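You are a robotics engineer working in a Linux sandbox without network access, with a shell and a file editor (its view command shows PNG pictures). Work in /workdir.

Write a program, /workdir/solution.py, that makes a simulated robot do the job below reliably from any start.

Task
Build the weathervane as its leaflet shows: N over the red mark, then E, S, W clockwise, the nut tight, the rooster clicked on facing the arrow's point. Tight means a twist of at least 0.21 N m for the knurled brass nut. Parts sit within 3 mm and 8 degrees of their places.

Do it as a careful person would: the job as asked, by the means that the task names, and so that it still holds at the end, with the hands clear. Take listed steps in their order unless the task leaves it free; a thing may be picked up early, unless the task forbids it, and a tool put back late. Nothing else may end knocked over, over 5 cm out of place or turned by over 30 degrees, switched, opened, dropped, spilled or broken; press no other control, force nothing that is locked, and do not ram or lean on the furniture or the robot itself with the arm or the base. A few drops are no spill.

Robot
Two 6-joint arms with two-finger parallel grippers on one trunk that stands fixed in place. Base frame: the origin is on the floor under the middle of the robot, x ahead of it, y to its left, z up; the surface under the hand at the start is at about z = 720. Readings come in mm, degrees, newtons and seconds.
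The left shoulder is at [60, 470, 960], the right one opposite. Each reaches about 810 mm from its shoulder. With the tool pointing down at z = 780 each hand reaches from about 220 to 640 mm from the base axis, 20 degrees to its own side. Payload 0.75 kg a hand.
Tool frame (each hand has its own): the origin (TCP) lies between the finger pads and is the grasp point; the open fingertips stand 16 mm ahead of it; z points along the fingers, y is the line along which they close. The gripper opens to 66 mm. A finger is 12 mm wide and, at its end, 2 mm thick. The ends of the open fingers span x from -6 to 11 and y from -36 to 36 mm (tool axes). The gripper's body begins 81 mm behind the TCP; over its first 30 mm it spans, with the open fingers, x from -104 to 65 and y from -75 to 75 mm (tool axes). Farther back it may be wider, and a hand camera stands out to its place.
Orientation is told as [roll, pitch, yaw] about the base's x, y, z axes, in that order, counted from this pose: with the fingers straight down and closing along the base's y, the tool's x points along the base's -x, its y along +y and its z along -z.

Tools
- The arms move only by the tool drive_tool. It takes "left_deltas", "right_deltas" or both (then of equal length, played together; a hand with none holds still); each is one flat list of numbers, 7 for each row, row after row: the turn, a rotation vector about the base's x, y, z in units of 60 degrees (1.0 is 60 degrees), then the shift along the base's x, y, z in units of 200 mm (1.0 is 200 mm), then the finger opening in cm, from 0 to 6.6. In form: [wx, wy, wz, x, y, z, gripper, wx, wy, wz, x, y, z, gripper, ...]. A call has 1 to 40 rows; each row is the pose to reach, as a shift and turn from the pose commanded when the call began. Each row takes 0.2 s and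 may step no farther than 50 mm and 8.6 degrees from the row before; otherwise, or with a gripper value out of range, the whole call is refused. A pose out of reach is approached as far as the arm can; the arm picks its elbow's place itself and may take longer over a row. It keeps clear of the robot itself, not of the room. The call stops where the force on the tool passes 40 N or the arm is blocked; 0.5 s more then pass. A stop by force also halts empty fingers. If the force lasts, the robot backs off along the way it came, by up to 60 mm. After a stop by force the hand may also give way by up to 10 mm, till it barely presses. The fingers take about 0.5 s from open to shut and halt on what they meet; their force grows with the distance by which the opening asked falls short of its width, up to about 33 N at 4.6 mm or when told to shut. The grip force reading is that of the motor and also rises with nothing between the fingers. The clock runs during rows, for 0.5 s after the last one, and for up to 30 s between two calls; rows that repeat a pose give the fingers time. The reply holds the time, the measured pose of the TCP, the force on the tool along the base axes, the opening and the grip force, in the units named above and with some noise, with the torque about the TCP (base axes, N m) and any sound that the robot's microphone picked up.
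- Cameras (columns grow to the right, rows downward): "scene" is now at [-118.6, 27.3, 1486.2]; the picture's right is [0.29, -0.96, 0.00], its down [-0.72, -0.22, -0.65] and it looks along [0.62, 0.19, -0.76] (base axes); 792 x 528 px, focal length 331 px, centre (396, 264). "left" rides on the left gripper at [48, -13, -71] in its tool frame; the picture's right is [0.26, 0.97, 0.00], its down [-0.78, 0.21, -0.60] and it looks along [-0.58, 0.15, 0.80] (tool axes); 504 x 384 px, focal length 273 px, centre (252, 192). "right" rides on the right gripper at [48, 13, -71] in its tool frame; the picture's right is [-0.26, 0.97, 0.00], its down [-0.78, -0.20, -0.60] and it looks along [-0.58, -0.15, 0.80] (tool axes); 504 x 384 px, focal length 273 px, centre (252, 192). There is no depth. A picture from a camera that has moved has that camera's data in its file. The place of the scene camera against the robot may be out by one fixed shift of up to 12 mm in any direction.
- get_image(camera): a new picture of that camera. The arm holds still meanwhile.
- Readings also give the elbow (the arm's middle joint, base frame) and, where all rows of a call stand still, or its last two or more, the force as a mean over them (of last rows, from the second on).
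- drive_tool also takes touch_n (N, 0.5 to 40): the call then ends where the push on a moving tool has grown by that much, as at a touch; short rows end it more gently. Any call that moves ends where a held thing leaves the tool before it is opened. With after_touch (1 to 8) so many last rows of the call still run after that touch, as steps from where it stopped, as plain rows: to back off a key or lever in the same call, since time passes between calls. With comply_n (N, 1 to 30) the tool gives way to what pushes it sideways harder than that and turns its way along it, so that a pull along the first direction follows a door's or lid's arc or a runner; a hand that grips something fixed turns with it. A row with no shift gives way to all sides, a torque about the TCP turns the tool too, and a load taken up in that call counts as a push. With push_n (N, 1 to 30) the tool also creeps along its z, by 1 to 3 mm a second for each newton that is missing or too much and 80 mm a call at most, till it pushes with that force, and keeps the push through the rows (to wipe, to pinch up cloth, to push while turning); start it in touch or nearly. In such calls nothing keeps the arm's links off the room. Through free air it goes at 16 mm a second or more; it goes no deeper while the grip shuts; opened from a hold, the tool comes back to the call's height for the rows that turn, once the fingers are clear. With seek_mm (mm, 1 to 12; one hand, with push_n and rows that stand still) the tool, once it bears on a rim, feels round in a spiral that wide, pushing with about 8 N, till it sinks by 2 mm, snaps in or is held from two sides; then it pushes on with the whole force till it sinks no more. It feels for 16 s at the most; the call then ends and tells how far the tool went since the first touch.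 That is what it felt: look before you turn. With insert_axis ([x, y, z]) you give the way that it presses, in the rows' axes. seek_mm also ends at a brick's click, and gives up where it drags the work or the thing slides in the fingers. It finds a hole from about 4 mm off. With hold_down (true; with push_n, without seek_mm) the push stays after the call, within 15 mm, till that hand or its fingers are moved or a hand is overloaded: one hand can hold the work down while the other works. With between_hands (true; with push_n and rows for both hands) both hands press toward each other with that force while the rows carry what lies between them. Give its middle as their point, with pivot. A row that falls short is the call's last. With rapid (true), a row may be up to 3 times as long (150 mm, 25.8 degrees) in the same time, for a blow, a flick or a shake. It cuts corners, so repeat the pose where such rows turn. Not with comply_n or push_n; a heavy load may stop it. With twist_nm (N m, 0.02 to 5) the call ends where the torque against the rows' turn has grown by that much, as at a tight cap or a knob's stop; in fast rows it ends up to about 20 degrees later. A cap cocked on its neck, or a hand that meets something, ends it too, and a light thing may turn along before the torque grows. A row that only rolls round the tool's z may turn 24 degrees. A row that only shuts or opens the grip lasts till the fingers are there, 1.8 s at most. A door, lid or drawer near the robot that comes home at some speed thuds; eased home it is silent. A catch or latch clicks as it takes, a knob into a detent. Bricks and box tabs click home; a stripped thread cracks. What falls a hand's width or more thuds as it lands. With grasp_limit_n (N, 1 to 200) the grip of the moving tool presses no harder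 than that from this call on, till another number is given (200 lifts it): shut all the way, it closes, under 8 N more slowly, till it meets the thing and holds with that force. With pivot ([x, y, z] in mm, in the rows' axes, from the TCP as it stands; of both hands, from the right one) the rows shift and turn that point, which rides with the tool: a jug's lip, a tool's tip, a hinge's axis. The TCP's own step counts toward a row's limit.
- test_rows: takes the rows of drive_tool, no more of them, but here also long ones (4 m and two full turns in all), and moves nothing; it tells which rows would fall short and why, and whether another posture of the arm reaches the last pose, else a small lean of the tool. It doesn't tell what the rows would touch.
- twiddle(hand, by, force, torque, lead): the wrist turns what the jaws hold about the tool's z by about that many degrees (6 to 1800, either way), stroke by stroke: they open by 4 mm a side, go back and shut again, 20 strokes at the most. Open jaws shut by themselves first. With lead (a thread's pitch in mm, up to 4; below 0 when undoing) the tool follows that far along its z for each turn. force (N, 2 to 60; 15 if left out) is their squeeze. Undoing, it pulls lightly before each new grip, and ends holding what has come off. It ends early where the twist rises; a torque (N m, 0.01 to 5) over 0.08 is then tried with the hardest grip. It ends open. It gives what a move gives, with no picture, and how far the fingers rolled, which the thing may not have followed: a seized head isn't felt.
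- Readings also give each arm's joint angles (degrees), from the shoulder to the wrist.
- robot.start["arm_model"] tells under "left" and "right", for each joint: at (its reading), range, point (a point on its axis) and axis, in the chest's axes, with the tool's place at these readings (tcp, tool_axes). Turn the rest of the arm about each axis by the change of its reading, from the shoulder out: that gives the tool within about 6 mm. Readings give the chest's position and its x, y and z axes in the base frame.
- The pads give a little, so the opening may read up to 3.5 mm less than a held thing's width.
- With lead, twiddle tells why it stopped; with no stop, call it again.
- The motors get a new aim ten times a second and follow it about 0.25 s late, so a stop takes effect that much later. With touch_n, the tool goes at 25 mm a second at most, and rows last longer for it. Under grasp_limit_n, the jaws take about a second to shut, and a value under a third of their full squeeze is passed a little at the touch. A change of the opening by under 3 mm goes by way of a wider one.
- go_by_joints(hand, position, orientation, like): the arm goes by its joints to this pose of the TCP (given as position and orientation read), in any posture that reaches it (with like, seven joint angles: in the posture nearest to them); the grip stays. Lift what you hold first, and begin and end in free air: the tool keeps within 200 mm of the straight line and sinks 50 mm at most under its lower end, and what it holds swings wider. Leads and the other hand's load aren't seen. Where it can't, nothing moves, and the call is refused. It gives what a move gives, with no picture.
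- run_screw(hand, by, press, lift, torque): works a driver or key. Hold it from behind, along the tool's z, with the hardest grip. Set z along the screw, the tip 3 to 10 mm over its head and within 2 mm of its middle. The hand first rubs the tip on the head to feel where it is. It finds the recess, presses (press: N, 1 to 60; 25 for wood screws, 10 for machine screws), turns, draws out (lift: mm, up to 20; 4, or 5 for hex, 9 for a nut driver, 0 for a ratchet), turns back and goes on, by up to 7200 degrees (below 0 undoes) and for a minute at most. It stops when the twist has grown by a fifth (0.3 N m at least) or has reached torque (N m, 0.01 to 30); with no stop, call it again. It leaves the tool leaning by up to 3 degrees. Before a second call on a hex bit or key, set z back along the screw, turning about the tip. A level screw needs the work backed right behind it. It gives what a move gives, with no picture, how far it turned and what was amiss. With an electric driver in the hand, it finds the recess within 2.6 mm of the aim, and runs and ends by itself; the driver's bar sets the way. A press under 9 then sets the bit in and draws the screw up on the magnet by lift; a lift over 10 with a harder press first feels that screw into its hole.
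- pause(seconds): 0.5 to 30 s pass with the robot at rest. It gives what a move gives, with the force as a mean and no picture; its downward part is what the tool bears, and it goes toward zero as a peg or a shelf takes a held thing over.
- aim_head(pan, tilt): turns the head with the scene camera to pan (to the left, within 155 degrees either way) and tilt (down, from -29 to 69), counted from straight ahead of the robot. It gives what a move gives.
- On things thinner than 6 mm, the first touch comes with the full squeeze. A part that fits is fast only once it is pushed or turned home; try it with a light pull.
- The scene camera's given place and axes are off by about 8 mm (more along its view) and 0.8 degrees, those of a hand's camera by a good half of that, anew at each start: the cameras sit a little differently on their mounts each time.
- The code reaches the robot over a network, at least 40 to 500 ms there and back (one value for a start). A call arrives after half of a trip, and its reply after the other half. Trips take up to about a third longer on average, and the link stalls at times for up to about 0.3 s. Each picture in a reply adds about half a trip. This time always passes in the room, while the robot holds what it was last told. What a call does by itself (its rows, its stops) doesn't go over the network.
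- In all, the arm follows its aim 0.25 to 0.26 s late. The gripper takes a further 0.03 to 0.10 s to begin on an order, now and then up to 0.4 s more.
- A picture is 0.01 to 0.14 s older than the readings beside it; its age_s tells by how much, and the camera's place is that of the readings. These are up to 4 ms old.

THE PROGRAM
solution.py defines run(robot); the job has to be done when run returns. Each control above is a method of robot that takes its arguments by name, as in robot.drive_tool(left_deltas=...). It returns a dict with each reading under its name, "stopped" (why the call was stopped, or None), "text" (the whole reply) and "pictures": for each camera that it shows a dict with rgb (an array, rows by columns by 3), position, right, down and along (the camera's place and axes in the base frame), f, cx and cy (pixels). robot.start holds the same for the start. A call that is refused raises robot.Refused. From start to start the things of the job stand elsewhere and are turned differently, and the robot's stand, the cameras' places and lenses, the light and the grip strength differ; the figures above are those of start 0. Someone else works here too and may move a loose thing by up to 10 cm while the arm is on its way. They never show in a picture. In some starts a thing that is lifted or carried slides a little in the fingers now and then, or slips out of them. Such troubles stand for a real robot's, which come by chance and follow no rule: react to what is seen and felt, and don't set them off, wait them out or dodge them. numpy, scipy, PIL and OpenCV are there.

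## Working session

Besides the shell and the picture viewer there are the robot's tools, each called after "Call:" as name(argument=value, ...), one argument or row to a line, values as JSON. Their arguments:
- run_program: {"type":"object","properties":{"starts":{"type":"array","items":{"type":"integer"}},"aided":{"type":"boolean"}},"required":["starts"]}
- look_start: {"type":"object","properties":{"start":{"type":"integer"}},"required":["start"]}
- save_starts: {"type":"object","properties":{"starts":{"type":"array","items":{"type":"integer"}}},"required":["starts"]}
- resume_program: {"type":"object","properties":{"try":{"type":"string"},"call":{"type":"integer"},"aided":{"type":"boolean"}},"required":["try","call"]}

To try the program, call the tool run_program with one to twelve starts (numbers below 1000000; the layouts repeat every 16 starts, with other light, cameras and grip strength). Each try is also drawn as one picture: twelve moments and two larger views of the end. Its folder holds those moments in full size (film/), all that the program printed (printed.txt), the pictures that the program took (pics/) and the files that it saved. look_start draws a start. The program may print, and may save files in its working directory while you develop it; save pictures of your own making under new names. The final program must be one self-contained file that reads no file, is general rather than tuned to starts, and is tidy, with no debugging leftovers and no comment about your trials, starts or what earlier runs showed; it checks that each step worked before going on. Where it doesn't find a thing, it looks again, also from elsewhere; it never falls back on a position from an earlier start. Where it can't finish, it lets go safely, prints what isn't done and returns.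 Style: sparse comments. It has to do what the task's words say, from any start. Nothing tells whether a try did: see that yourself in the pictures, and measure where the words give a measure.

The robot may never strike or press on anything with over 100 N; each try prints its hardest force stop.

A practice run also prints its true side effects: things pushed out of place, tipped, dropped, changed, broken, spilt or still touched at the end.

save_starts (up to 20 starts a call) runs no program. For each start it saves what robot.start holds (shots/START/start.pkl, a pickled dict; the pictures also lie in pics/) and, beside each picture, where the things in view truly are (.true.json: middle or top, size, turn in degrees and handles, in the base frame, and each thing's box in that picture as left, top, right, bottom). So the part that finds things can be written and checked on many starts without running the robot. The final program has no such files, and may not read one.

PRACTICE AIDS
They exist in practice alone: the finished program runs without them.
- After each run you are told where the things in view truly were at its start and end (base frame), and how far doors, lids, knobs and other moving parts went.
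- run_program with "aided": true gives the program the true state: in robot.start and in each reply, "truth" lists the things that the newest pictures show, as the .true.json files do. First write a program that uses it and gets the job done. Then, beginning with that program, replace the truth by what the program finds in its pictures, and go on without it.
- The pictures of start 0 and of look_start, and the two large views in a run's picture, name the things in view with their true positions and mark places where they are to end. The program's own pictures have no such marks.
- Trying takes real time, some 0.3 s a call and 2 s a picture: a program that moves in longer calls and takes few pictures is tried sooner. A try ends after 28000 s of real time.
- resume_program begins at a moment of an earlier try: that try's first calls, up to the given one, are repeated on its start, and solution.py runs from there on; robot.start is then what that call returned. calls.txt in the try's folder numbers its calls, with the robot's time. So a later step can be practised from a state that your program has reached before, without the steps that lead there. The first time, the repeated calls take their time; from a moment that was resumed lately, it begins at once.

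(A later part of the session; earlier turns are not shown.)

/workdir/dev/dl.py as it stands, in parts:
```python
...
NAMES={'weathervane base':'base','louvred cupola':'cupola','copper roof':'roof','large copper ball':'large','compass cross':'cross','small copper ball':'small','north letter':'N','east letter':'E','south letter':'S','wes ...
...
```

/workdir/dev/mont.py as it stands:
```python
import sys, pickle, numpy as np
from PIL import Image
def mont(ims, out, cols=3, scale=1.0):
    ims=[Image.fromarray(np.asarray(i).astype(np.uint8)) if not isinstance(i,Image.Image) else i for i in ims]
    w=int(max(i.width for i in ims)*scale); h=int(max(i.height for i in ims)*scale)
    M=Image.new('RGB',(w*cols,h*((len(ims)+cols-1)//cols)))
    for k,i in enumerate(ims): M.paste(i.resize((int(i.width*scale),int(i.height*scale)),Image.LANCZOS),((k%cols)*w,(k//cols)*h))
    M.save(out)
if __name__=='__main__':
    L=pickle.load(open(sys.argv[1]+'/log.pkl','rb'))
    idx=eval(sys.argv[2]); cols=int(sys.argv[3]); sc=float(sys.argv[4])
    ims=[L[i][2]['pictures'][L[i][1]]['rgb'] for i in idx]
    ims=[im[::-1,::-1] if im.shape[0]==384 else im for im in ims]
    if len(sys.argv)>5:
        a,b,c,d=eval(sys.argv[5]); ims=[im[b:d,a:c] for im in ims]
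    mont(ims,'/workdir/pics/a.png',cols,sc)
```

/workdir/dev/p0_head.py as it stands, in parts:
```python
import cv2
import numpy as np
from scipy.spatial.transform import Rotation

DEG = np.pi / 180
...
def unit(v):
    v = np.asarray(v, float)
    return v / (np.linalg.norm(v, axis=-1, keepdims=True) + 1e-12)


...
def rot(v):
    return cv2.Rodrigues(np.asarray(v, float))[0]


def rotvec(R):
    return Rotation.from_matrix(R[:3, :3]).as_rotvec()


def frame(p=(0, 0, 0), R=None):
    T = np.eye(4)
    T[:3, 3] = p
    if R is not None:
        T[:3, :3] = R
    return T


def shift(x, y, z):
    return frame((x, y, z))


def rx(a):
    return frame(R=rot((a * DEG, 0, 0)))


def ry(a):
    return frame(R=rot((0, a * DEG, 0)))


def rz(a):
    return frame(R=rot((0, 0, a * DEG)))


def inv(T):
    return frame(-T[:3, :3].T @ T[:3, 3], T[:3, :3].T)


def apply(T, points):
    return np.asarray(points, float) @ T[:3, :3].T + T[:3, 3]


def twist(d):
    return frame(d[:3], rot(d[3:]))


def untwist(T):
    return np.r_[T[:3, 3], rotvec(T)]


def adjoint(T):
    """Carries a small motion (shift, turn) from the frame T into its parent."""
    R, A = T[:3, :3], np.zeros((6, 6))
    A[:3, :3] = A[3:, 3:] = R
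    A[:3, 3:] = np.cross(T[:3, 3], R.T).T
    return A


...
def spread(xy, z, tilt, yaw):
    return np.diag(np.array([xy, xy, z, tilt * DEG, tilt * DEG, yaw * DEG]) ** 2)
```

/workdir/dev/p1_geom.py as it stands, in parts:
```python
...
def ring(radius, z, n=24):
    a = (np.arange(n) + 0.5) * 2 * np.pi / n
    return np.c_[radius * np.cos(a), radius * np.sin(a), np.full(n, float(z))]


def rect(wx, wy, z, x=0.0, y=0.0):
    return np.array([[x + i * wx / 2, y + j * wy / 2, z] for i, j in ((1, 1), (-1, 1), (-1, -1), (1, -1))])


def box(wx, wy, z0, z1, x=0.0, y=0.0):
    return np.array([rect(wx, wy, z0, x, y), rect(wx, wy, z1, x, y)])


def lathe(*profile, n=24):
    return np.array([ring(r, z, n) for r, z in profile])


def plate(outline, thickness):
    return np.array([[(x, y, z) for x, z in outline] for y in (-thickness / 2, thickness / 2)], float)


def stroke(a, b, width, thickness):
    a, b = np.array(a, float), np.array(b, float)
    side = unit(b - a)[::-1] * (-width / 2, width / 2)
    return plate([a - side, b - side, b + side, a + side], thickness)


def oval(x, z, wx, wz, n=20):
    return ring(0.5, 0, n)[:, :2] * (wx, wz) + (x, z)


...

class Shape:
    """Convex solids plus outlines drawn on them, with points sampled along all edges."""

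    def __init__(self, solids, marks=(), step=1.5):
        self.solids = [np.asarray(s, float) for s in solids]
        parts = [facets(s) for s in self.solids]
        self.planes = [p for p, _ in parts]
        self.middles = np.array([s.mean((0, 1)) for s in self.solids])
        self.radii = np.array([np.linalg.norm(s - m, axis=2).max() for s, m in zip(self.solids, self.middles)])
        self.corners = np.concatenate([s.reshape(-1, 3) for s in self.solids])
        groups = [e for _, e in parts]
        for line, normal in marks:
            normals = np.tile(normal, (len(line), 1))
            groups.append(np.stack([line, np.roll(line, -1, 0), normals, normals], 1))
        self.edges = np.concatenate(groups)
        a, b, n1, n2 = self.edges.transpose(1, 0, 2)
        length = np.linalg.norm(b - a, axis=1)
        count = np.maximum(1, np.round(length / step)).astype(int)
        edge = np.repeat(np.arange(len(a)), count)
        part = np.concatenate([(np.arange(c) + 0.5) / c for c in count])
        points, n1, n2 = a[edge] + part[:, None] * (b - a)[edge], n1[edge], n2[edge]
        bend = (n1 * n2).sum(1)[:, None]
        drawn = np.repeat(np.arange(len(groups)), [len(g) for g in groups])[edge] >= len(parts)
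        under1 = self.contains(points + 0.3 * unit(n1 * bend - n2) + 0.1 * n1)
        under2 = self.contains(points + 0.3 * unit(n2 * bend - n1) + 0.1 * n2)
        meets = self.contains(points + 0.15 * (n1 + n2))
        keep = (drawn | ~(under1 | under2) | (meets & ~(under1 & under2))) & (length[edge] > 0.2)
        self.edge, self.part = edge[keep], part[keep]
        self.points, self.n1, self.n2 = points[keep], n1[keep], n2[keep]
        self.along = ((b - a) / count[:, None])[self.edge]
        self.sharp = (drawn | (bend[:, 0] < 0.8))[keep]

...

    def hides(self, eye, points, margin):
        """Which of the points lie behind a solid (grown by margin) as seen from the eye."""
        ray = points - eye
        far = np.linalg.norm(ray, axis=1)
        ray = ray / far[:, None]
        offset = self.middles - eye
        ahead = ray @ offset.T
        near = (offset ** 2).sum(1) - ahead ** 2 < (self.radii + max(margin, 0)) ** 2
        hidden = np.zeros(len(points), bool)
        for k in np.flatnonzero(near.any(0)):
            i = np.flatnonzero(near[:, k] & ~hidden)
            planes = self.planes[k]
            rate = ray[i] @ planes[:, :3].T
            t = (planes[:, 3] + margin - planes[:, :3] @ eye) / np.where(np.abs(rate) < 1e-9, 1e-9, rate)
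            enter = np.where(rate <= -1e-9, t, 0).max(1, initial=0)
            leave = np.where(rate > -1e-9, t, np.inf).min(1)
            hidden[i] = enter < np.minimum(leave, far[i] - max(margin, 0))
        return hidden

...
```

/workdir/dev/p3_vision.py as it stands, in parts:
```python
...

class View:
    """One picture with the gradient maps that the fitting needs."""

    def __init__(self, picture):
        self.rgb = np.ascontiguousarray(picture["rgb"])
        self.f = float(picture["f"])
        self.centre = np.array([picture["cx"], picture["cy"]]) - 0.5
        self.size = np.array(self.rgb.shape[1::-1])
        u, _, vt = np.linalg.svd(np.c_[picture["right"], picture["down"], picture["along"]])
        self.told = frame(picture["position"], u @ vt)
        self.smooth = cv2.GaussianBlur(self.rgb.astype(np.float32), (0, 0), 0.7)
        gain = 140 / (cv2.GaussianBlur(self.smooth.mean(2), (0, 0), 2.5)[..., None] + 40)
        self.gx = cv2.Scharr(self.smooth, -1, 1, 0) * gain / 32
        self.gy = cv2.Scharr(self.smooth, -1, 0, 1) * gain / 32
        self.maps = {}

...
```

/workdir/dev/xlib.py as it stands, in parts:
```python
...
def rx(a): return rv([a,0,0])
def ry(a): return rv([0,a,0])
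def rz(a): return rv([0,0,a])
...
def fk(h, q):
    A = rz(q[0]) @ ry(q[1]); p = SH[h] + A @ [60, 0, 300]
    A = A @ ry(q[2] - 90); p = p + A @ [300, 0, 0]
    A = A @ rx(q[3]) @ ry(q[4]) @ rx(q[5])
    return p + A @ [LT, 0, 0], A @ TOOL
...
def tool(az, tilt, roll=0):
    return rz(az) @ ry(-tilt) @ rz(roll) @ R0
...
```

```bash
cd /workdir/dev
cat > p2_models.py <<'EOF'


# ---------------------------------------------------------------- the kit, the gripper

TABLE = 720.0
BOARD_TOP = 9.0
ROD_TOP = 205.0
SLOT_RADIUS = 66.1
HOLDERS = [(130, -97), (200, -97), (130, -35), (200, -35)]
LETTERS = "NESW"


def ball(radius, height, hole):
    a = np.linspace(-1, 1, 7) * np.arcsin(height / 2 / radius)
    return Shape([lathe(*zip(radius * np.cos(a), height / 2 + radius * np.sin(a)))],
                 [(ring(hole, height), UP), (ring(hole, 0), -UP)])


def letter(*lines, overlap=0.0):
    solids = [box(12, 4.7, 0, 13.3), box(27.8, 4.7, 13.3, 16.7)]
    for line in lines:
        for a, b in zip(np.array(line[:-1], float), np.array(line[1:], float)):
            solids.append(stroke(a - overlap * unit(b - a), b + overlap * unit(b - a), 4.7, 4.7))
    return Shape(solids, step=1.0)


def holed(solids, hole, height):
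    return Shape(solids, [(hole + (0, 0, height), UP), (hole, -UP)])


def make_shapes():
    square = rect(9.2, 9.2, 0)
    quarters = [rz(90 * k) for k in range(4)]
    shapes = {
        "board": Shape([box(540, 280, 0, BOARD_TOP)] + [box(27.9, 15.8, BOARD_TOP, 21, x, y) for x, y in HOLDERS], step=3),
        "base": Shape([[rect(114.2, 114.2, 0), rect(114.2, 114.2, 17), rect(112.2, 112.2, 18)], box(7.7, 7.7, 18, 164.7),
                       lathe((2.8, 164.7), (2.8, 181.6), n=12), lathe((2.35, 181.6), (2.35, 203), (0.8, ROD_TOP), n=12)],
                      [(np.array([(-26.2, -31.7, 18), (26.2, -31.7, 18), (0, -53.9, 18)]), UP)], 2.0),
        "cupola": holed([box(55.8, 55.8, 0, 52)], square, 52),
        "roof": holed([[rect(72, 72, 0), rect(72, 72, 2.9), rect(21.8, 21.8, 21.2)], box(21.8, 21.8, 21.2, 34)], square, 34),
        "large ball": ball(17.9, 28, 5.65),
        "small ball": ball(13.3, 20, 5.65),
        "nut": holed([lathe((13.5, 0), (13.5, 14))], ring(3.1, 0, 12), 14),
        "cross": Shape([box(23.6, 23.6, 0, 16)]
                       + [apply(q, s) for q in quarters for s in (box(43.6, 4.8, 3.2, 8, 33.6), box(21.7, 13.6, 0, 16, SLOT_RADIUS))],
                       [(square + (0, 0, 16), UP), (square, -UP)] + [(apply(q, rect(13.1, 5.9, 16, SLOT_RADIUS)), UP) for q in quarters]),
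        "N": letter([(-11.05, 16), (-11.05, 50)], [(11.05, 16), (11.05, 50)], [(-11.1, 48.8), (11.1, 18.5)]),
        "E": letter([(-9.8, 16), (-9.8, 50.3)], [(-9.8, 48), (11.4, 48)], [(-9.8, 33.2), (7.4, 33.2)], [(-9.8, 18.3), (11.4, 18.3)]),
        "S": letter([(10.7, 43.9), (4.3, 48.1), (-4.5, 48.1), (-10.2, 43.4), (-9.8, 37.6), (-4, 34.4), (5.2, 32.8), (10.4, 29),
                     (10.7, 23.2), (5, 19.2), (-3.9, 19.1), (-10, 23.2)], overlap=0.8),
        "W": letter([(-16.3, 49.6), (-8, 17.8), (0, 41.6), (8, 17.8), (16.3, 49.6)]),
        "arrow": Shape([lathe((8.85, 0), (8.85, 22.5)), lathe((2.6, 22.5), (2.6, 32), (1, 34), n=12), box(127, 4.7, 16.2, 21.1, 0.8),
                        plate([(64.3, 6.1), (93.9, 18.7), (64.3, 31.3)], 4.6)]
                       + [plate([(-93.6, 18.7 + s), (-85, 18.7), (-59.1, 18.7), (-69, 18.7 + s)], 2.6) for s in (-12.7, 12.7)]),
        "rooster": Shape([lathe((7.85, 0), (7.85, 15), (4.3, 19.5), n=16), plate([(-4.2, 19.5), (4.2, 19.5), (6.2, 32), (-6.2, 32)], 5.9),
                          plate(oval(0, 45.3, 51.7, 33.3), 5.9), plate(oval(-3, 46.2, 29.7, 15.6), 6.7),
                          plate([(10, 57), (18.4, 79), (28.7, 76), (28.7, 58.5), (24.6, 42)], 5.9),
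                          plate(oval(24.8, 80.7, 13.9, 13.9, 12), 5.9), plate(oval(31.9, 71.4, 5.5, 11, 10), 4.6),
                          plate([(30, 83.3), (39, 80.3), (30, 78.5)], 4)]
                         + [plate(oval(23.8 + 6.25 * i, 90.6 - 2 * abs(i), 6.2, 11.7, 10), 4.6) for i in (-1, 0, 1)]
                         + [plate(feather, 4.4) for feather in (
                             [(-16.6, 57.7), (-18.8, 76.2), (-24.6, 87.3), (-32.9, 91.7), (-31.9, 76), (-28, 50)],
                             [(-36.1, 79.8), (-45.1, 79.8), (-39.8, 68), (-27, 52), (-27, 70)],
                             [(-43.1, 68.9), (-51.5, 65.9), (-44.8, 58.8), (-27, 49), (-28, 60)],
                             [(-46.5, 57.6), (-51.6, 52), (-42.9, 47.2), (-24, 45.7), (-28, 54)])]),
    }
    return shapes


def finger_solid(side, *sections):
    return [[(a, side * inner, z), (b, side * inner, z), (b, side * outer, z), (a, side * outer, z)]
            for a, b, inner, outer, z in sections]


SHAPES = make_shapes()
TIP, KNEE = (8.9, -1.1, 0.16, 1.7, 16), (19.6, -20.2, 5.44, 25.7, -38)
FINGERS = {side: Shape([finger_solid(side, TIP, KNEE)],
                       [(np.array([(2.7, 1.92 * side, -2), (9.9, 5.44 * side, -38), (-10.2, 5.44 * side, -38)]), (0, -side, 0))], 1.0)
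           for side in (-1, 1)}
KNUCKLES = {side: Shape([finger_solid(side, KNEE, (29, -29, 6.5, 32, -52)),
                         finger_solid(side, (29, -29, 6.5, 32, -52), (29, -29, 8, 38, -82))], step=8) for side in (-1, 1)}
EOF
cat > p4_belief.py <<'EOF'


# ---------------------------------------------------------------- kinematics

SIDES = {"left": 1, "right": -1}
LOW = np.array([-170.0, -100, 22, -170, -100, -170])
HIGH = np.array([170.0, 68, 170, 170, 120, 170])
UPPER, FOREARM, HAND = (59.55, 0, 300), 300.0, 199.75
FLANGE = shift(HAND, 0, 0) @ ry(90)
AXES = (2, 1, 1, 0, 1, 0)


def links(q):
    """The frame behind each joint, and the tool's, seen from the shoulder."""
    frames = [rz(q[0])]
    for step in (ry(q[1]), shift(*UPPER) @ ry(q[2] - 90), shift(FOREARM, 0, 0) @ rx(q[3]), ry(q[4]), rx(q[5]), FLANGE):
        frames.append(frames[-1] @ step)
    return frames


def joint_rates(frames):
    axes = np.array([T[:3, k] for T, k in zip(frames, AXES)])
    return np.r_[np.cross([T[:3, 3] for T in frames[:6]], axes).T, axes.T] * DEG


def joints_for(tool):
    """Elbow-up joint angles for a tool pose seen from the shoulder, or None."""
    x, y, z = tool[:3, 3] - HAND * tool[:3, 2]
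    upper, slant = np.hypot(UPPER[0], UPPER[2]), np.arctan2(UPPER[0], UPPER[2])
    cosine = (x * x + y * y + z * z - upper ** 2 - FOREARM ** 2) / (2 * upper * FOREARM)
    if abs(cosine) > 1:
        return None
    bend = np.arccos(cosine)
    lift = np.arctan2(np.hypot(x, y), z) - np.arctan2(FOREARM * np.sin(bend), upper + FOREARM * cosine) - slant
    q = np.degrees([np.arctan2(y, x), lift, bend + slant])
    M = (rz(q[0]) @ ry(q[1] + q[2] - 90))[:3, :3].T @ tool[:3, :3] @ FLANGE[:3, :3].T
    return np.r_[q, np.degrees([np.arctan2(M[1, 0], -M[2, 0]), np.arccos(np.clip(M[0, 0], -1, 1)), np.arctan2(M[0, 1], M[0, 2])])]


def pointing(bearing, tilt=0.0, roll=0.0):
    """Fingers down, then tilted toward the bearing."""
    return rz(bearing) @ ry(-tilt) @ rz(roll) @ ry(180)


# ---------------------------------------------------------------- what is known, and how well

class Belief:
    """A Kalman filter over the errors of the arms, of the cameras and of all the parts' poses."""

    def __init__(self):
        self.nodes = []
        self.covariance = np.zeros((0, 0))

    def add(self, node, covariance):
        n = len(self.covariance)
        self.covariance = np.pad(self.covariance, (0, 6))
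        self.covariance[n:, n:] = covariance
        self.nodes.append(node)
        return slice(n, n + 6)

    def between(self, viewer, node):
        """The node's pose in the viewer's frame, and its rates under the state's errors."""
        pose = node.pose()
        if viewer is None:
            return pose, adjoint(inv(pose)) @ node.rates()
        return inv(viewer.pose()) @ pose, adjoint(inv(pose)) @ (node.rates() - viewer.rates())

    def predict(self, viewer, node):
        pose, H = self.between(viewer, node)
        return pose, H @ self.covariance @ H.T + 1e-9 * np.eye(6)

    def absorb(self, H, information, pull):
        across = self.covariance @ H.T
        gain = across @ np.linalg.inv(np.eye(len(H)) + information @ H @ across)
        self.covariance = self.covariance - gain @ information @ across.T
        self.covariance = (self.covariance + self.covariance.T) / 2
        step = gain @ pull
        for node in self.nodes:
            node.correct(step[node.slot])

    def observe(self, viewer, node, fit, noise):
        """Takes in a fit that was made with this belief as its prior."""
        pose, H = self.between(viewer, node)
        prior = H @ self.covariance @ H.T + 1e-9 * np.eye(6)
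        offset = untwist(inv(pose) @ fit.pose)
        soften = np.linalg.inv(np.eye(6) + fit.information @ noise)
        self.absorb(H, soften @ fit.information, soften @ (fit.information @ offset + np.linalg.solve(prior, offset)))

    def expect(self, viewer, node, pose, covariance):
        """Takes in that the node stands at this pose in the viewer's frame."""
        now, H = self.between(viewer, node)
        information = np.linalg.inv(covariance)
        self.absorb(H, information, information @ untwist(inv(now) @ pose))


class Node:
    """A frame whose pose in its parent (None: the room) is uncertain."""

    def __init__(self, belief, parent, local, covariance):
        self.belief, self.parent, self.local = belief, parent, local
        self.slot = belief.add(self, covariance)

    def pose(self):
        return self.local if self.parent is None else self.parent.pose() @ self.local

    def own_rates(self):
        return adjoint(self.pose())

    def rates(self):
        J = np.zeros((6, len(self.belief.covariance))) if self.parent is None else self.parent.rates()
        J[:, self.slot] = self.own_rates()
        return J

    def correct(self, step):
        self.local = self.local @ twist(step)

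    def loosen(self, covariance):
        self.belief.covariance[self.slot, self.slot] += covariance

    def fade(self, kept, covariance):
        self.belief.covariance[self.slot] *= kept
        self.belief.covariance[:, self.slot] *= kept
        self.loosen((1 - kept ** 2) * covariance)

    def put(self, parent, local, covariance):
        self.parent, self.local = parent, local
        self.fade(0.0, covariance)

    def attach(self, parent):
        self.local, H = self.belief.between(parent, self)
        self.parent = parent
        P = self.belief.covariance
        P[self.slot] = H @ P
        P[:, self.slot] = P @ H.T

    def rides(self, other):
        return self.parent is other or (self.parent is not None and self.parent.rides(other))


class Joints(Node):
    """An arm's six joints, whose readings are off by fixed angles."""

    def __init__(self, belief, parent):
        super().__init__(belief, parent, np.eye(4), np.diag(np.array([0.7, 0.7, 0.7, 2.0, 2.0, 2.0]) ** 2))
        self.offsets = np.zeros(6)
        self.read(np.zeros(6))

    def read(self, q):
        self.q = q
        self.frames = links(q + self.offsets)
        self.local = self.frames[-1]

    def own_rates(self):
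        return adjoint(self.parent.pose()) @ joint_rates(self.frames)

    def correct(self, step):
        self.offsets = self.offsets + step
        self.read(self.q)
EOF
python3 - <<'EOF'
from dl import *
import xlib
q=np.array([30,20,70,15,60,-40.])
T=shift(60,-470,960)@links(q)[-1]; p,R=xlib.fk('right',q); print(T[:3,3]-p,np.abs(T[:3,:3]-R).max(),joints_for(links(q)[-1]), np.abs(pointing(20,30,10)[:3,:3]-xlib.tool(20,30,10)).max())
import json
for s in range(16):
    th=json.load(open(f'/workdir/shots/{s}/pics/000_scene.true.json'))['things']
    T={NAMES.get(t['name'],t['name']):t for t in th}
    b=np.array(T['base']['centre'][:2])
    print(s,'base',b,T['base']['yaw'],'L %.0f R %.0f'%(np.hypot(*(b-(60,470))),np.hypot(*(b-(60,-470)))),' '.join('%s:%d/%d'%(k[:3],np.hypot(*(np.array(T[k]['centre'][:2])-(60,470))),np.hypot(*(np.array(T[k]['centre'][:2])-(60,-470)))) for k in ('cupola','roof','large','cross','small','nut','W','rooster','arrow') if k in T),[k for k in T if k not in NAMES.values()])
EOF
```

```text
[-0.38 -0.23  0.2 ] 3.3306690738754696e-16 [ 30.  20.  70.  15.  60. -40.] 1.6653345369377348e-16
0 base [490.  10.] -90.0 L 630 R 644 cup:609/765 roo:540/876 lar:529/788 cro:424/720 sma:688/350 nut:612/495 W:673/477 roo:736/512 arr:815/530 []
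1 base [488.  11.] -90.0 L 628 R 644 cup:600/758 roo:502/828 lar:530/510 cro:422/718 sma:623/503 nut:799/413 W:672/476 roo:735/511 arr:773/563 ['single flag base']
2 base [451. 165.] -45.0 L 496 R 746 cup:290/964 roo:281/837 lar:753/567 cro:327/696 sma:502/930 nut:562/545 W:623/621 roo:651/695 arr:659/760 ['single flag base', 'small navy stick flag']
3 base [490.  61.] -88.0 L 593 R 683 cup:545/567 roo:477/866 lar:494/635 cro:391/759 sma:688/646 nut:763/497 W:635/516 roo:699/549 arr:790/376 ['single flag base', 'long-staffed vintage flag cloth']
4 base [478. 106.] -15.0 L 554 R 712 cup:430/636 roo:501/914 lar:522/596 cro:363/811 sma:524/496 nut:476/549 W:587/555 roo:655/580 arr:655/535 ['single flag base']
5 base [486.  16.] -89.0 L 623 R 646 cup:555/752 roo:569/899 lar:492/829 cro:417/722 sma:578/490 nut:797/419 W:668/479 roo:730/515 arr:768/566 ['single flag base']
6 base [488. 133.] -88.0 L 545 R 739 cup:493/847 roo:533/988 lar:468/556 cro:347/825 sma:430/723 nut:584/454 W:573/572 roo:640/599 arr:682/645 []
7 base [490.  10.] -90.0 L 630 R 644 cup:512/821 roo:591/893 lar:599/748 cro:424/720 sma:746/302 nut:848/434 W:673/477 roo:736/512 arr:800/554 ['single flag base']
8 base [481.  12.] -89.0 L 622 R 640 cup:553/744 roo:547/863 lar:611/792 cro:415/713 sma:713/574 nut:533/577 W:671/472 roo:733/509 arr:642/410 ['single flag base']
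9 base [540. 160.] -90.0 L 571 R 792 cup:557/917 roo:503/983 lar:630/459 cro:386/877 sma:418/649 nut:419/739 W:578/625 roo:649/651 arr:697/697 []
10 base [449. 124.] 42.0 L 521 R 710 cup:418/791 roo:342/890 lar:693/500 cro:364/682 sma:635/764 nut:578/540 W:661/625 roo:689/700 arr:712/593 ['single flag base', 'small navy stick flag']
11 base [482.  -5.] -90.0 L 635 R 628 cup:566/733 roo:505/812 lar:587/909 cro:429/703 sma:599/821 nut:615/537 W:683/461 roo:745/497 arr:782/549 ['single flag base']
12 base [445. 177.] -45.0 L 484 R 753 cup:369/809 roo:304/883 lar:480/887 cro:314/705 sma:552/589 nut:769/560 W:610/627 roo:640/700 arr:647/765 ['single flag base', 'small navy stick flag']
13 base [481. 141.] -45.0 L 534 R 742 cup:418/791 roo:336/860 lar:672/523 cro:364/682 sma:567/568 nut:618/659 W:661/625 roo:689/700 arr:697/765 ['single flag base', 'table tool drawer']
14 base [436.  84.] -131.0 L 539 R 670 cup:418/791 roo:348/939 lar:726/524 cro:364/682 sma:813/643 nut:616/543 W:661/625 roo:689/700 arr:697/765 ['single flag base']
15 base [445. 177.] -45.0 L 484 R 753 cup:355/836 roo:272/847 lar:626/524 cro:314/705 sma:765/607 nut:422/649 W:610/627 roo:640/700 arr:647/764 ['single flag base']
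```

```bash
cd /workdir/dev; python3 - <<'EOF'
s=open('p0_head.py').read()
s=s.replace("import cv2\nimport numpy as np\n","import math\n\nimport cv2\nimport numpy as np\n")
s=s.replace('''def rx(a):
    return frame(R=rot((a * DEG, 0, 0)))


def ry(a):
    return frame(R=rot((0, a * DEG, 0)))


def rz(a):
    return frame(R=rot((0, 0, a * DEG)))
''','''def rx(angle):
    c, s = math.cos(angle * DEG), math.sin(angle * DEG)
    return np.array([[1, 0, 0, 0], [0, c, -s, 0], [0, s, c, 0], [0, 0, 0, 1]])


def ry(angle):
    c, s = math.cos(angle * DEG), math.sin(angle * DEG)
    return np.array([[c, 0, s, 0], [0, 1, 0, 0], [-s, 0, c, 0], [0, 0, 0, 1]])


def rz(angle):
    c, s = math.cos(angle * DEG), math.sin(angle * DEG)
    return np.array([[c, -s, 0, 0], [s, c, 0, 0], [0, 0, 1, 0], [0, 0, 0, 1]])
''')
s=s.replace('''def adjoint(T):''','''def apart(a, b):
    """Distance (mm) and angle (degrees) between two poses."""
    cosine = ((a[:3, :3] * b[:3, :3]).sum() - 1) / 2
    return np.linalg.norm(a[:3, 3] - b[:3, 3]), math.degrees(math.acos(min(1, max(-1, cosine))))


def blend(a, b, count):
    turn, way = rotvec(inv(a) @ b), b[:3, 3] - a[:3, 3]
    return [frame(a[:3, 3] + way * t, a[:3, :3] @ rot(turn * t)) for t in np.arange(1, count + 1) / count]


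def adjoint(T):''')
s=s.replace("    A[:3, 3:] = np.cross(T[:3, 3], R.T).T\n","    x, y, z = T[:3, 3]\n    A[:3, 3:] = np.array([[0, -z, y], [z, 0, -x], [-y, x, 0]]) @ R\n")
open('p0_head.py','w').write(s)
s=open('p1_geom.py').read()
s=s.replace('''class Shape:''','''def skin(solids, step):
    """Points all over the surfaces of boxes and wedges."""
    points = []
    for (a, b, c, d), (e, f, g, h) in np.asarray(solids, float):
        for p, q, r, s in ((a, b, c, d), (e, f, g, h), (a, b, f, e), (b, c, g, f), (c, d, h, g), (d, a, e, h)):
            u, v = (np.linspace(0, 1, int(np.linalg.norm(sides, axis=1).max() / step) + 2)[:, None]
                    for sides in ([q - p, r - s], [s - p, r - q]))
            points.append(((p + u * (q - p)) * (1 - v[:, None]) + (s + u * (r - s)) * v[:, None]).reshape(-1, 3))
    return np.unique(np.concatenate(points).round(2), axis=0)


class Shape:''')
s=s.replace('''        groups = [e for _, e in parts]''','''        self.low, self.high = self.corners.min(0), self.corners.max(0)
        self.middle, self.radius = (self.low + self.high) / 2, np.linalg.norm(self.high - self.low) / 2
        groups = [e for _, e in parts]''')
s=s.replace('''    def hides(self''','''    def gap(self, points, limit):
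        """How far the points stay outside the shape, up to the limit."""
        points = points[((points > self.low - limit) & (points < self.high + limit)).all(1)]
        if len(points):
            near = ((points[:, None] - self.middles) ** 2).sum(2) < (self.radii + limit) ** 2
            for k in np.flatnonzero(near.any(0)):
                limit = min(limit, (points[near[:, k]] @ self.planes[k][:, :3].T - self.planes[k][:, 3]).max(1).min())
        return limit

    def hides(self''')
open('p1_geom.py','w').write(s)
s=open('p2_models.py').read()
s+='''HOUSING = Shape([box(68, 152, -125, -81), box(76, 80, -235, -125), box(78, 54, -160, -100, -69)], step=20)
CAMERA_CASE = {side: box(36, 28, -100, -62, 50, -13 * side) for side in (-1, 1)}
FINGER_SKIN = {side: np.r_[skin(FINGERS[side].solids, 3.5), skin(KNUCKLES[side].solids, 7)] for side in (-1, 1)}
BODY_SKIN = {side: skin(HOUSING.solids + [CAMERA_CASE[side]], 10) for side in (-1, 1)}
LIMB = Shape([box(330, 70, -35, 35, 150)], step=40)
LIMB_SKIN = skin(LIMB.solids, 25)
TRUNK_PLATE = Shape([box(400, 1400, 600, 835, -25)], step=200)
'''
open('p2_models.py','w').write(s)
EOF
cat > p5_arm.py <<'EOF'


# ---------------------------------------------------------------- one arm

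OPEN = 66.0
FLEX = spread(0.45, 0.45, 0.12, 0.12)
FRICTION = np.array([0.17, 1.1, 0.42, 0.13, 0.22, 0.2])
SOFTNESS = np.array([0.0, 0.2, 0.09, 0.4, 0.2, 0.0])
MASSES = ((1, 0.79, (20, 0, 207)), (2, 0.32, (105, 0, 0)), (3, 0.41, (-50, 0, 0)), (4, 0.12, (46, 0, 0)), (5, 0.6, (100, 0, 10)))


def sag(q):
    """How far the arm's own weight bends each joint, in degrees."""
    frames = links(q)
    rates, torque = joint_rates(frames) / DEG, np.zeros(6)
    for link, mass, centre in MASSES:
        x, y, _ = apply(frames[link], centre)
        torque[:link + 1] -= (mass * 9.81e-3 * (rates[2] + rates[3] * y - rates[4] * x))[:link + 1]
    return SOFTNESS * torque


class Arm:
    def __init__(self, rig, side):
        self.rig, self.side, self.sign = rig, side, SIDES[side]
        self.mirror = np.array([-1, 1, 1, -1, 1, -1]) if side == "left" else np.ones(6)
        self.origin = shift(60, 470 * self.sign, 960)
        start = rig.robot.start
        self.mount = inv(self.told(start)) @ camera_pose(start["pictures"][side])
        self.stand = Node(rig.belief, rig.trunk, self.origin, spread(3, 2, 0.3, 0.1))
        self.joints = Joints(rig.belief, self.stand)
        self.flange = Node(rig.belief, self.joints, np.eye(4), spread(0.6, 0.6, 0.2, 0.2))
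        self.tool = Node(rig.belief, self.flange, np.eye(4), FLEX)
        self.camera = Node(rig.belief, self.tool, self.mount, spread(2.6, 3.6, 0.45, 0.45))
        self.home = np.array([-20.0 * self.sign, -25, 100, 0, 85, -20.0 * self.sign])
        self.asked = self.opening = OPEN
        self.way, self.bias, self.band = np.zeros(6), np.zeros(6), FRICTION.copy()
        self.aim = self.wanted = self.held = None
        self.note(start)

    def told(self, reply):
        roll, pitch, yaw = reply[self.side + "_orientation"]
        return shift(*reply[self.side + "_position"]) @ rz(yaw) @ ry(pitch) @ rx(roll) @ ry(180)

    def note(self, reply):
        self.reply, self.opening = reply, reply[self.side + "_opening"]
        self.note_pose(self.told(reply), np.delete(reply[self.side + "_joint angles"], 2) * self.mirror, 0.05)

    def note_pose(self, told, q, doubt):
        """Joint angles from the tool's pose, which is read more finely than they are."""
        weights = np.array([1, 1, 1, 1500, 1500, 1500]) / 0.05
        guess = q
        for _ in range(2):
            frames = links(q)
            A = adjoint(inv(frames[-1])) @ joint_rates(frames) * weights[:, None]
            miss = untwist(inv(self.origin @ frames[-1]) @ told) * weights
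            q = q + np.linalg.solve(A.T @ A + np.eye(6) / doubt ** 2, A.T @ miss + (guess - q) / doubt ** 2)
        self.tool.fade(np.exp(-np.linalg.norm(q - self.joints.q) / 25), FLEX)
        self.joints.read(q)

    @property
    def q(self):
        return self.joints.q

    def frames(self, q):
        """Where the links and the tool truly are at these readings."""
        stand = self.stand.pose()
        frames = [stand @ T for T in links(q + self.joints.offsets)]
        return frames[:6] + [frames[6] @ self.flange.local @ self.tool.local]

    def solver(self):
        """A function from a true tool pose to joint readings, or to None out of reach."""
        before, after, offsets = inv(self.stand.pose()), inv(self.flange.local @ self.tool.local), self.joints.offsets

        def solve(tool):
            q = joints_for(before @ tool @ after)
            return q - offsets if q is not None and ((q - offsets > LOW) & (q - offsets < HIGH)).all() else None
        return solve

    def line(self, poses, step):
        """Joint angles along straight lines through the poses, or None if the arm can't keep to them."""
        solve = self.solver()
        path = [solve(poses[0])]
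        for a, b in zip(poses, poses[1:]):
            distance, angle = apart(a, b)
            path += [solve(T) for T in blend(a, b, int(max(distance / step, angle / 4)) + 1)]
        if any(q is None for q in path) or np.abs(np.diff(path, axis=0)).max() > 8 + step:
            return None
        return path[1:]

    def skin(self, frames, opening):
        fingers = [FINGER_SKIN[s] + (0, s * opening / 2, 0) for s in (-1, 1)]
        return np.r_[apply(frames[6], np.concatenate(fingers + [BODY_SKIN[self.sign]])), apply(frames[2], LIMB_SKIN)]

    def solids(self):
        frames = self.frames(self.q)
        fingers = [(shapes[s], frames[6] @ shift(0, s * self.opening / 2, 0)) for shapes in (FINGERS, KNUCKLES) for s in (-1, 1)]
        return fingers + [(HOUSING, frames[6]), (LIMB, frames[2])]

    def anchor(self):
        """Commands the present pose outright, so that the commanded pose is known again."""
        self.aim = self.origin @ links(self.q - sag(self.q))[-1]
        angles = Rotation.from_matrix((self.aim @ ry(180))[:3, :3]).as_euler("xyz", degrees=True)
        self.way[:], self.bias[:], self.wanted = 0, 0, self.q
        self.rig.call("go_by_joints", hand=self.side, position=self.aim[:3, 3].tolist(), orientation=angles.tolist(),
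                      like=[float(a) for a in self.reply[self.side + "_joint angles"]])

    def send(self, aims, **options):
        for k in range(0, len(aims), 40):
            rows = [np.r_[rotvec(T @ inv(self.aim)) / DEG / 60, (T - self.aim)[:3, 3] / 200, self.asked / 10] for T in aims[k:k + 40]]
            reply = self.rig.call("drive_tool", **{self.side + "_deltas": np.ravel(rows).tolist()}, **options)
            self.aim = aims[k + len(rows) - 1]
            if reply["stopped"]:
                self.anchor()
                return False
        return True

    def follow(self, path, free=True):
        """Drives through joint angles, commanding beyond them by each joint's sag and friction."""
        aims, q = [self.aim], self.q if free else self.wanted
        for goal in path:
            self.way = np.clip(self.way + (goal - q) / 0.06, -1, 1)
            self.bias *= np.exp(-np.linalg.norm(goal - q) / 60)
            aim = self.origin @ links(goal - sag(goal) - self.bias + self.band * self.way)[-1]
            distance, angle = apart(aims[-1], aim)
            aims += blend(aims[-1], aim, int(max(distance / 48, angle / 8.3)) + 1)
            q = goal
        self.wanted = q
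        if not self.send(aims[1:] + aims[-1:]):
            return False
        if free:
            miss = np.clip(self.q - q, -0.6, 0.6)
            self.bias += 0.5 * miss
            self.band = np.clip(self.band - 0.12 * miss * self.way, 0.7 * FRICTION, 1.4 * FRICTION)
        return True

    def swing(self, waypoints):
        path = [self.q]
        for q in waypoints:
            tools = [links(p)[-1] for p in np.linspace(path[-1], q, 7)]
            count = 6 * max(max(d / 32, a / 7) for d, a in map(apart, tools, tools[1:]))
            path += list(np.linspace(path[-1], q, int(max(count, np.abs(q - path[-1]).max() / 9)) + 2)[1:])
        return self.follow(path[1:])

    def slide(self, *poses, step=8.0, free=True):
        path = self.line([self.frames(self.q if free else self.wanted)[6], *poses], step)
        return path is not None and self.follow(path, free)

    def settle(self, tool, point=(0, 0, 0), level=0.4, upright=1.5, tries=5):
        """Brings a point of the tool's frame to its place, mainly by the joints that stick least."""
        tolerance = np.array([level, level, upright, 1.0 * DEG, 1.0 * DEG, 1.0 * DEG])
        effort = np.array([1.0, 0.12, 0.2, 0.5, 1.0, 1.0])
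        for _ in range(tries):
            frames = self.frames(self.q)
            here = apply(frames[6], point)
            miss = np.r_[apply(tool, point) - here, rotvec(tool @ inv(frames[6]))] / tolerance
            if max(np.hypot(*miss[:2]), np.abs(miss[2:]).max()) < 1:
                return True
            A = adjoint(shift(*-here)) @ joint_rates(frames) * effort / tolerance[:, None]
            step = effort * np.linalg.solve(A.T @ A + 0.35 * np.eye(6), A.T @ miss)
            step[1:3] *= np.abs(step[1:3]) > 0.08
            if np.abs(step).max() > 12 or not self.follow([self.q + step]):
                break
        return False

    def grip(self, opening):
        self.asked = float(np.clip(opening, 0, OPEN))
        self.send([self.aim] * 2)
EOF
python3 - <<'EOF'
s=open('/workdir/dev/p3_vision.py').read()
s=s.replace('''class View:''','''def camera_pose(picture):
    u, _, vt = np.linalg.svd(np.c_[picture["right"], picture["down"], picture["along"]])
    return frame(picture["position"], u @ vt)


class View:''').replace('''        u, _, vt = np.linalg.svd(np.c_[picture["right"], picture["down"], picture["along"]])
        self.told = frame(picture["position"], u @ vt)
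''','''        self.told = camera_pose(picture)
''')
open('/workdir/dev/p3_vision.py','w').write(s)
EOF
python3 -c "
from dl import *
import time
print(len(FINGER_SKIN[1]),len(BODY_SKIN[1]),len(LIMB_SKIN)); q=np.array([30,20,70,15,60,-40.]); print(sag(q))
t=time.time()
for i in range(100): joints_for(links(q)[-1])
print(time.time()-t)
"
```

```text
1088 1386 188
[ 0.    1.35  0.34 -0.07  0.07 -0.  ]
0.022291183471679688
```

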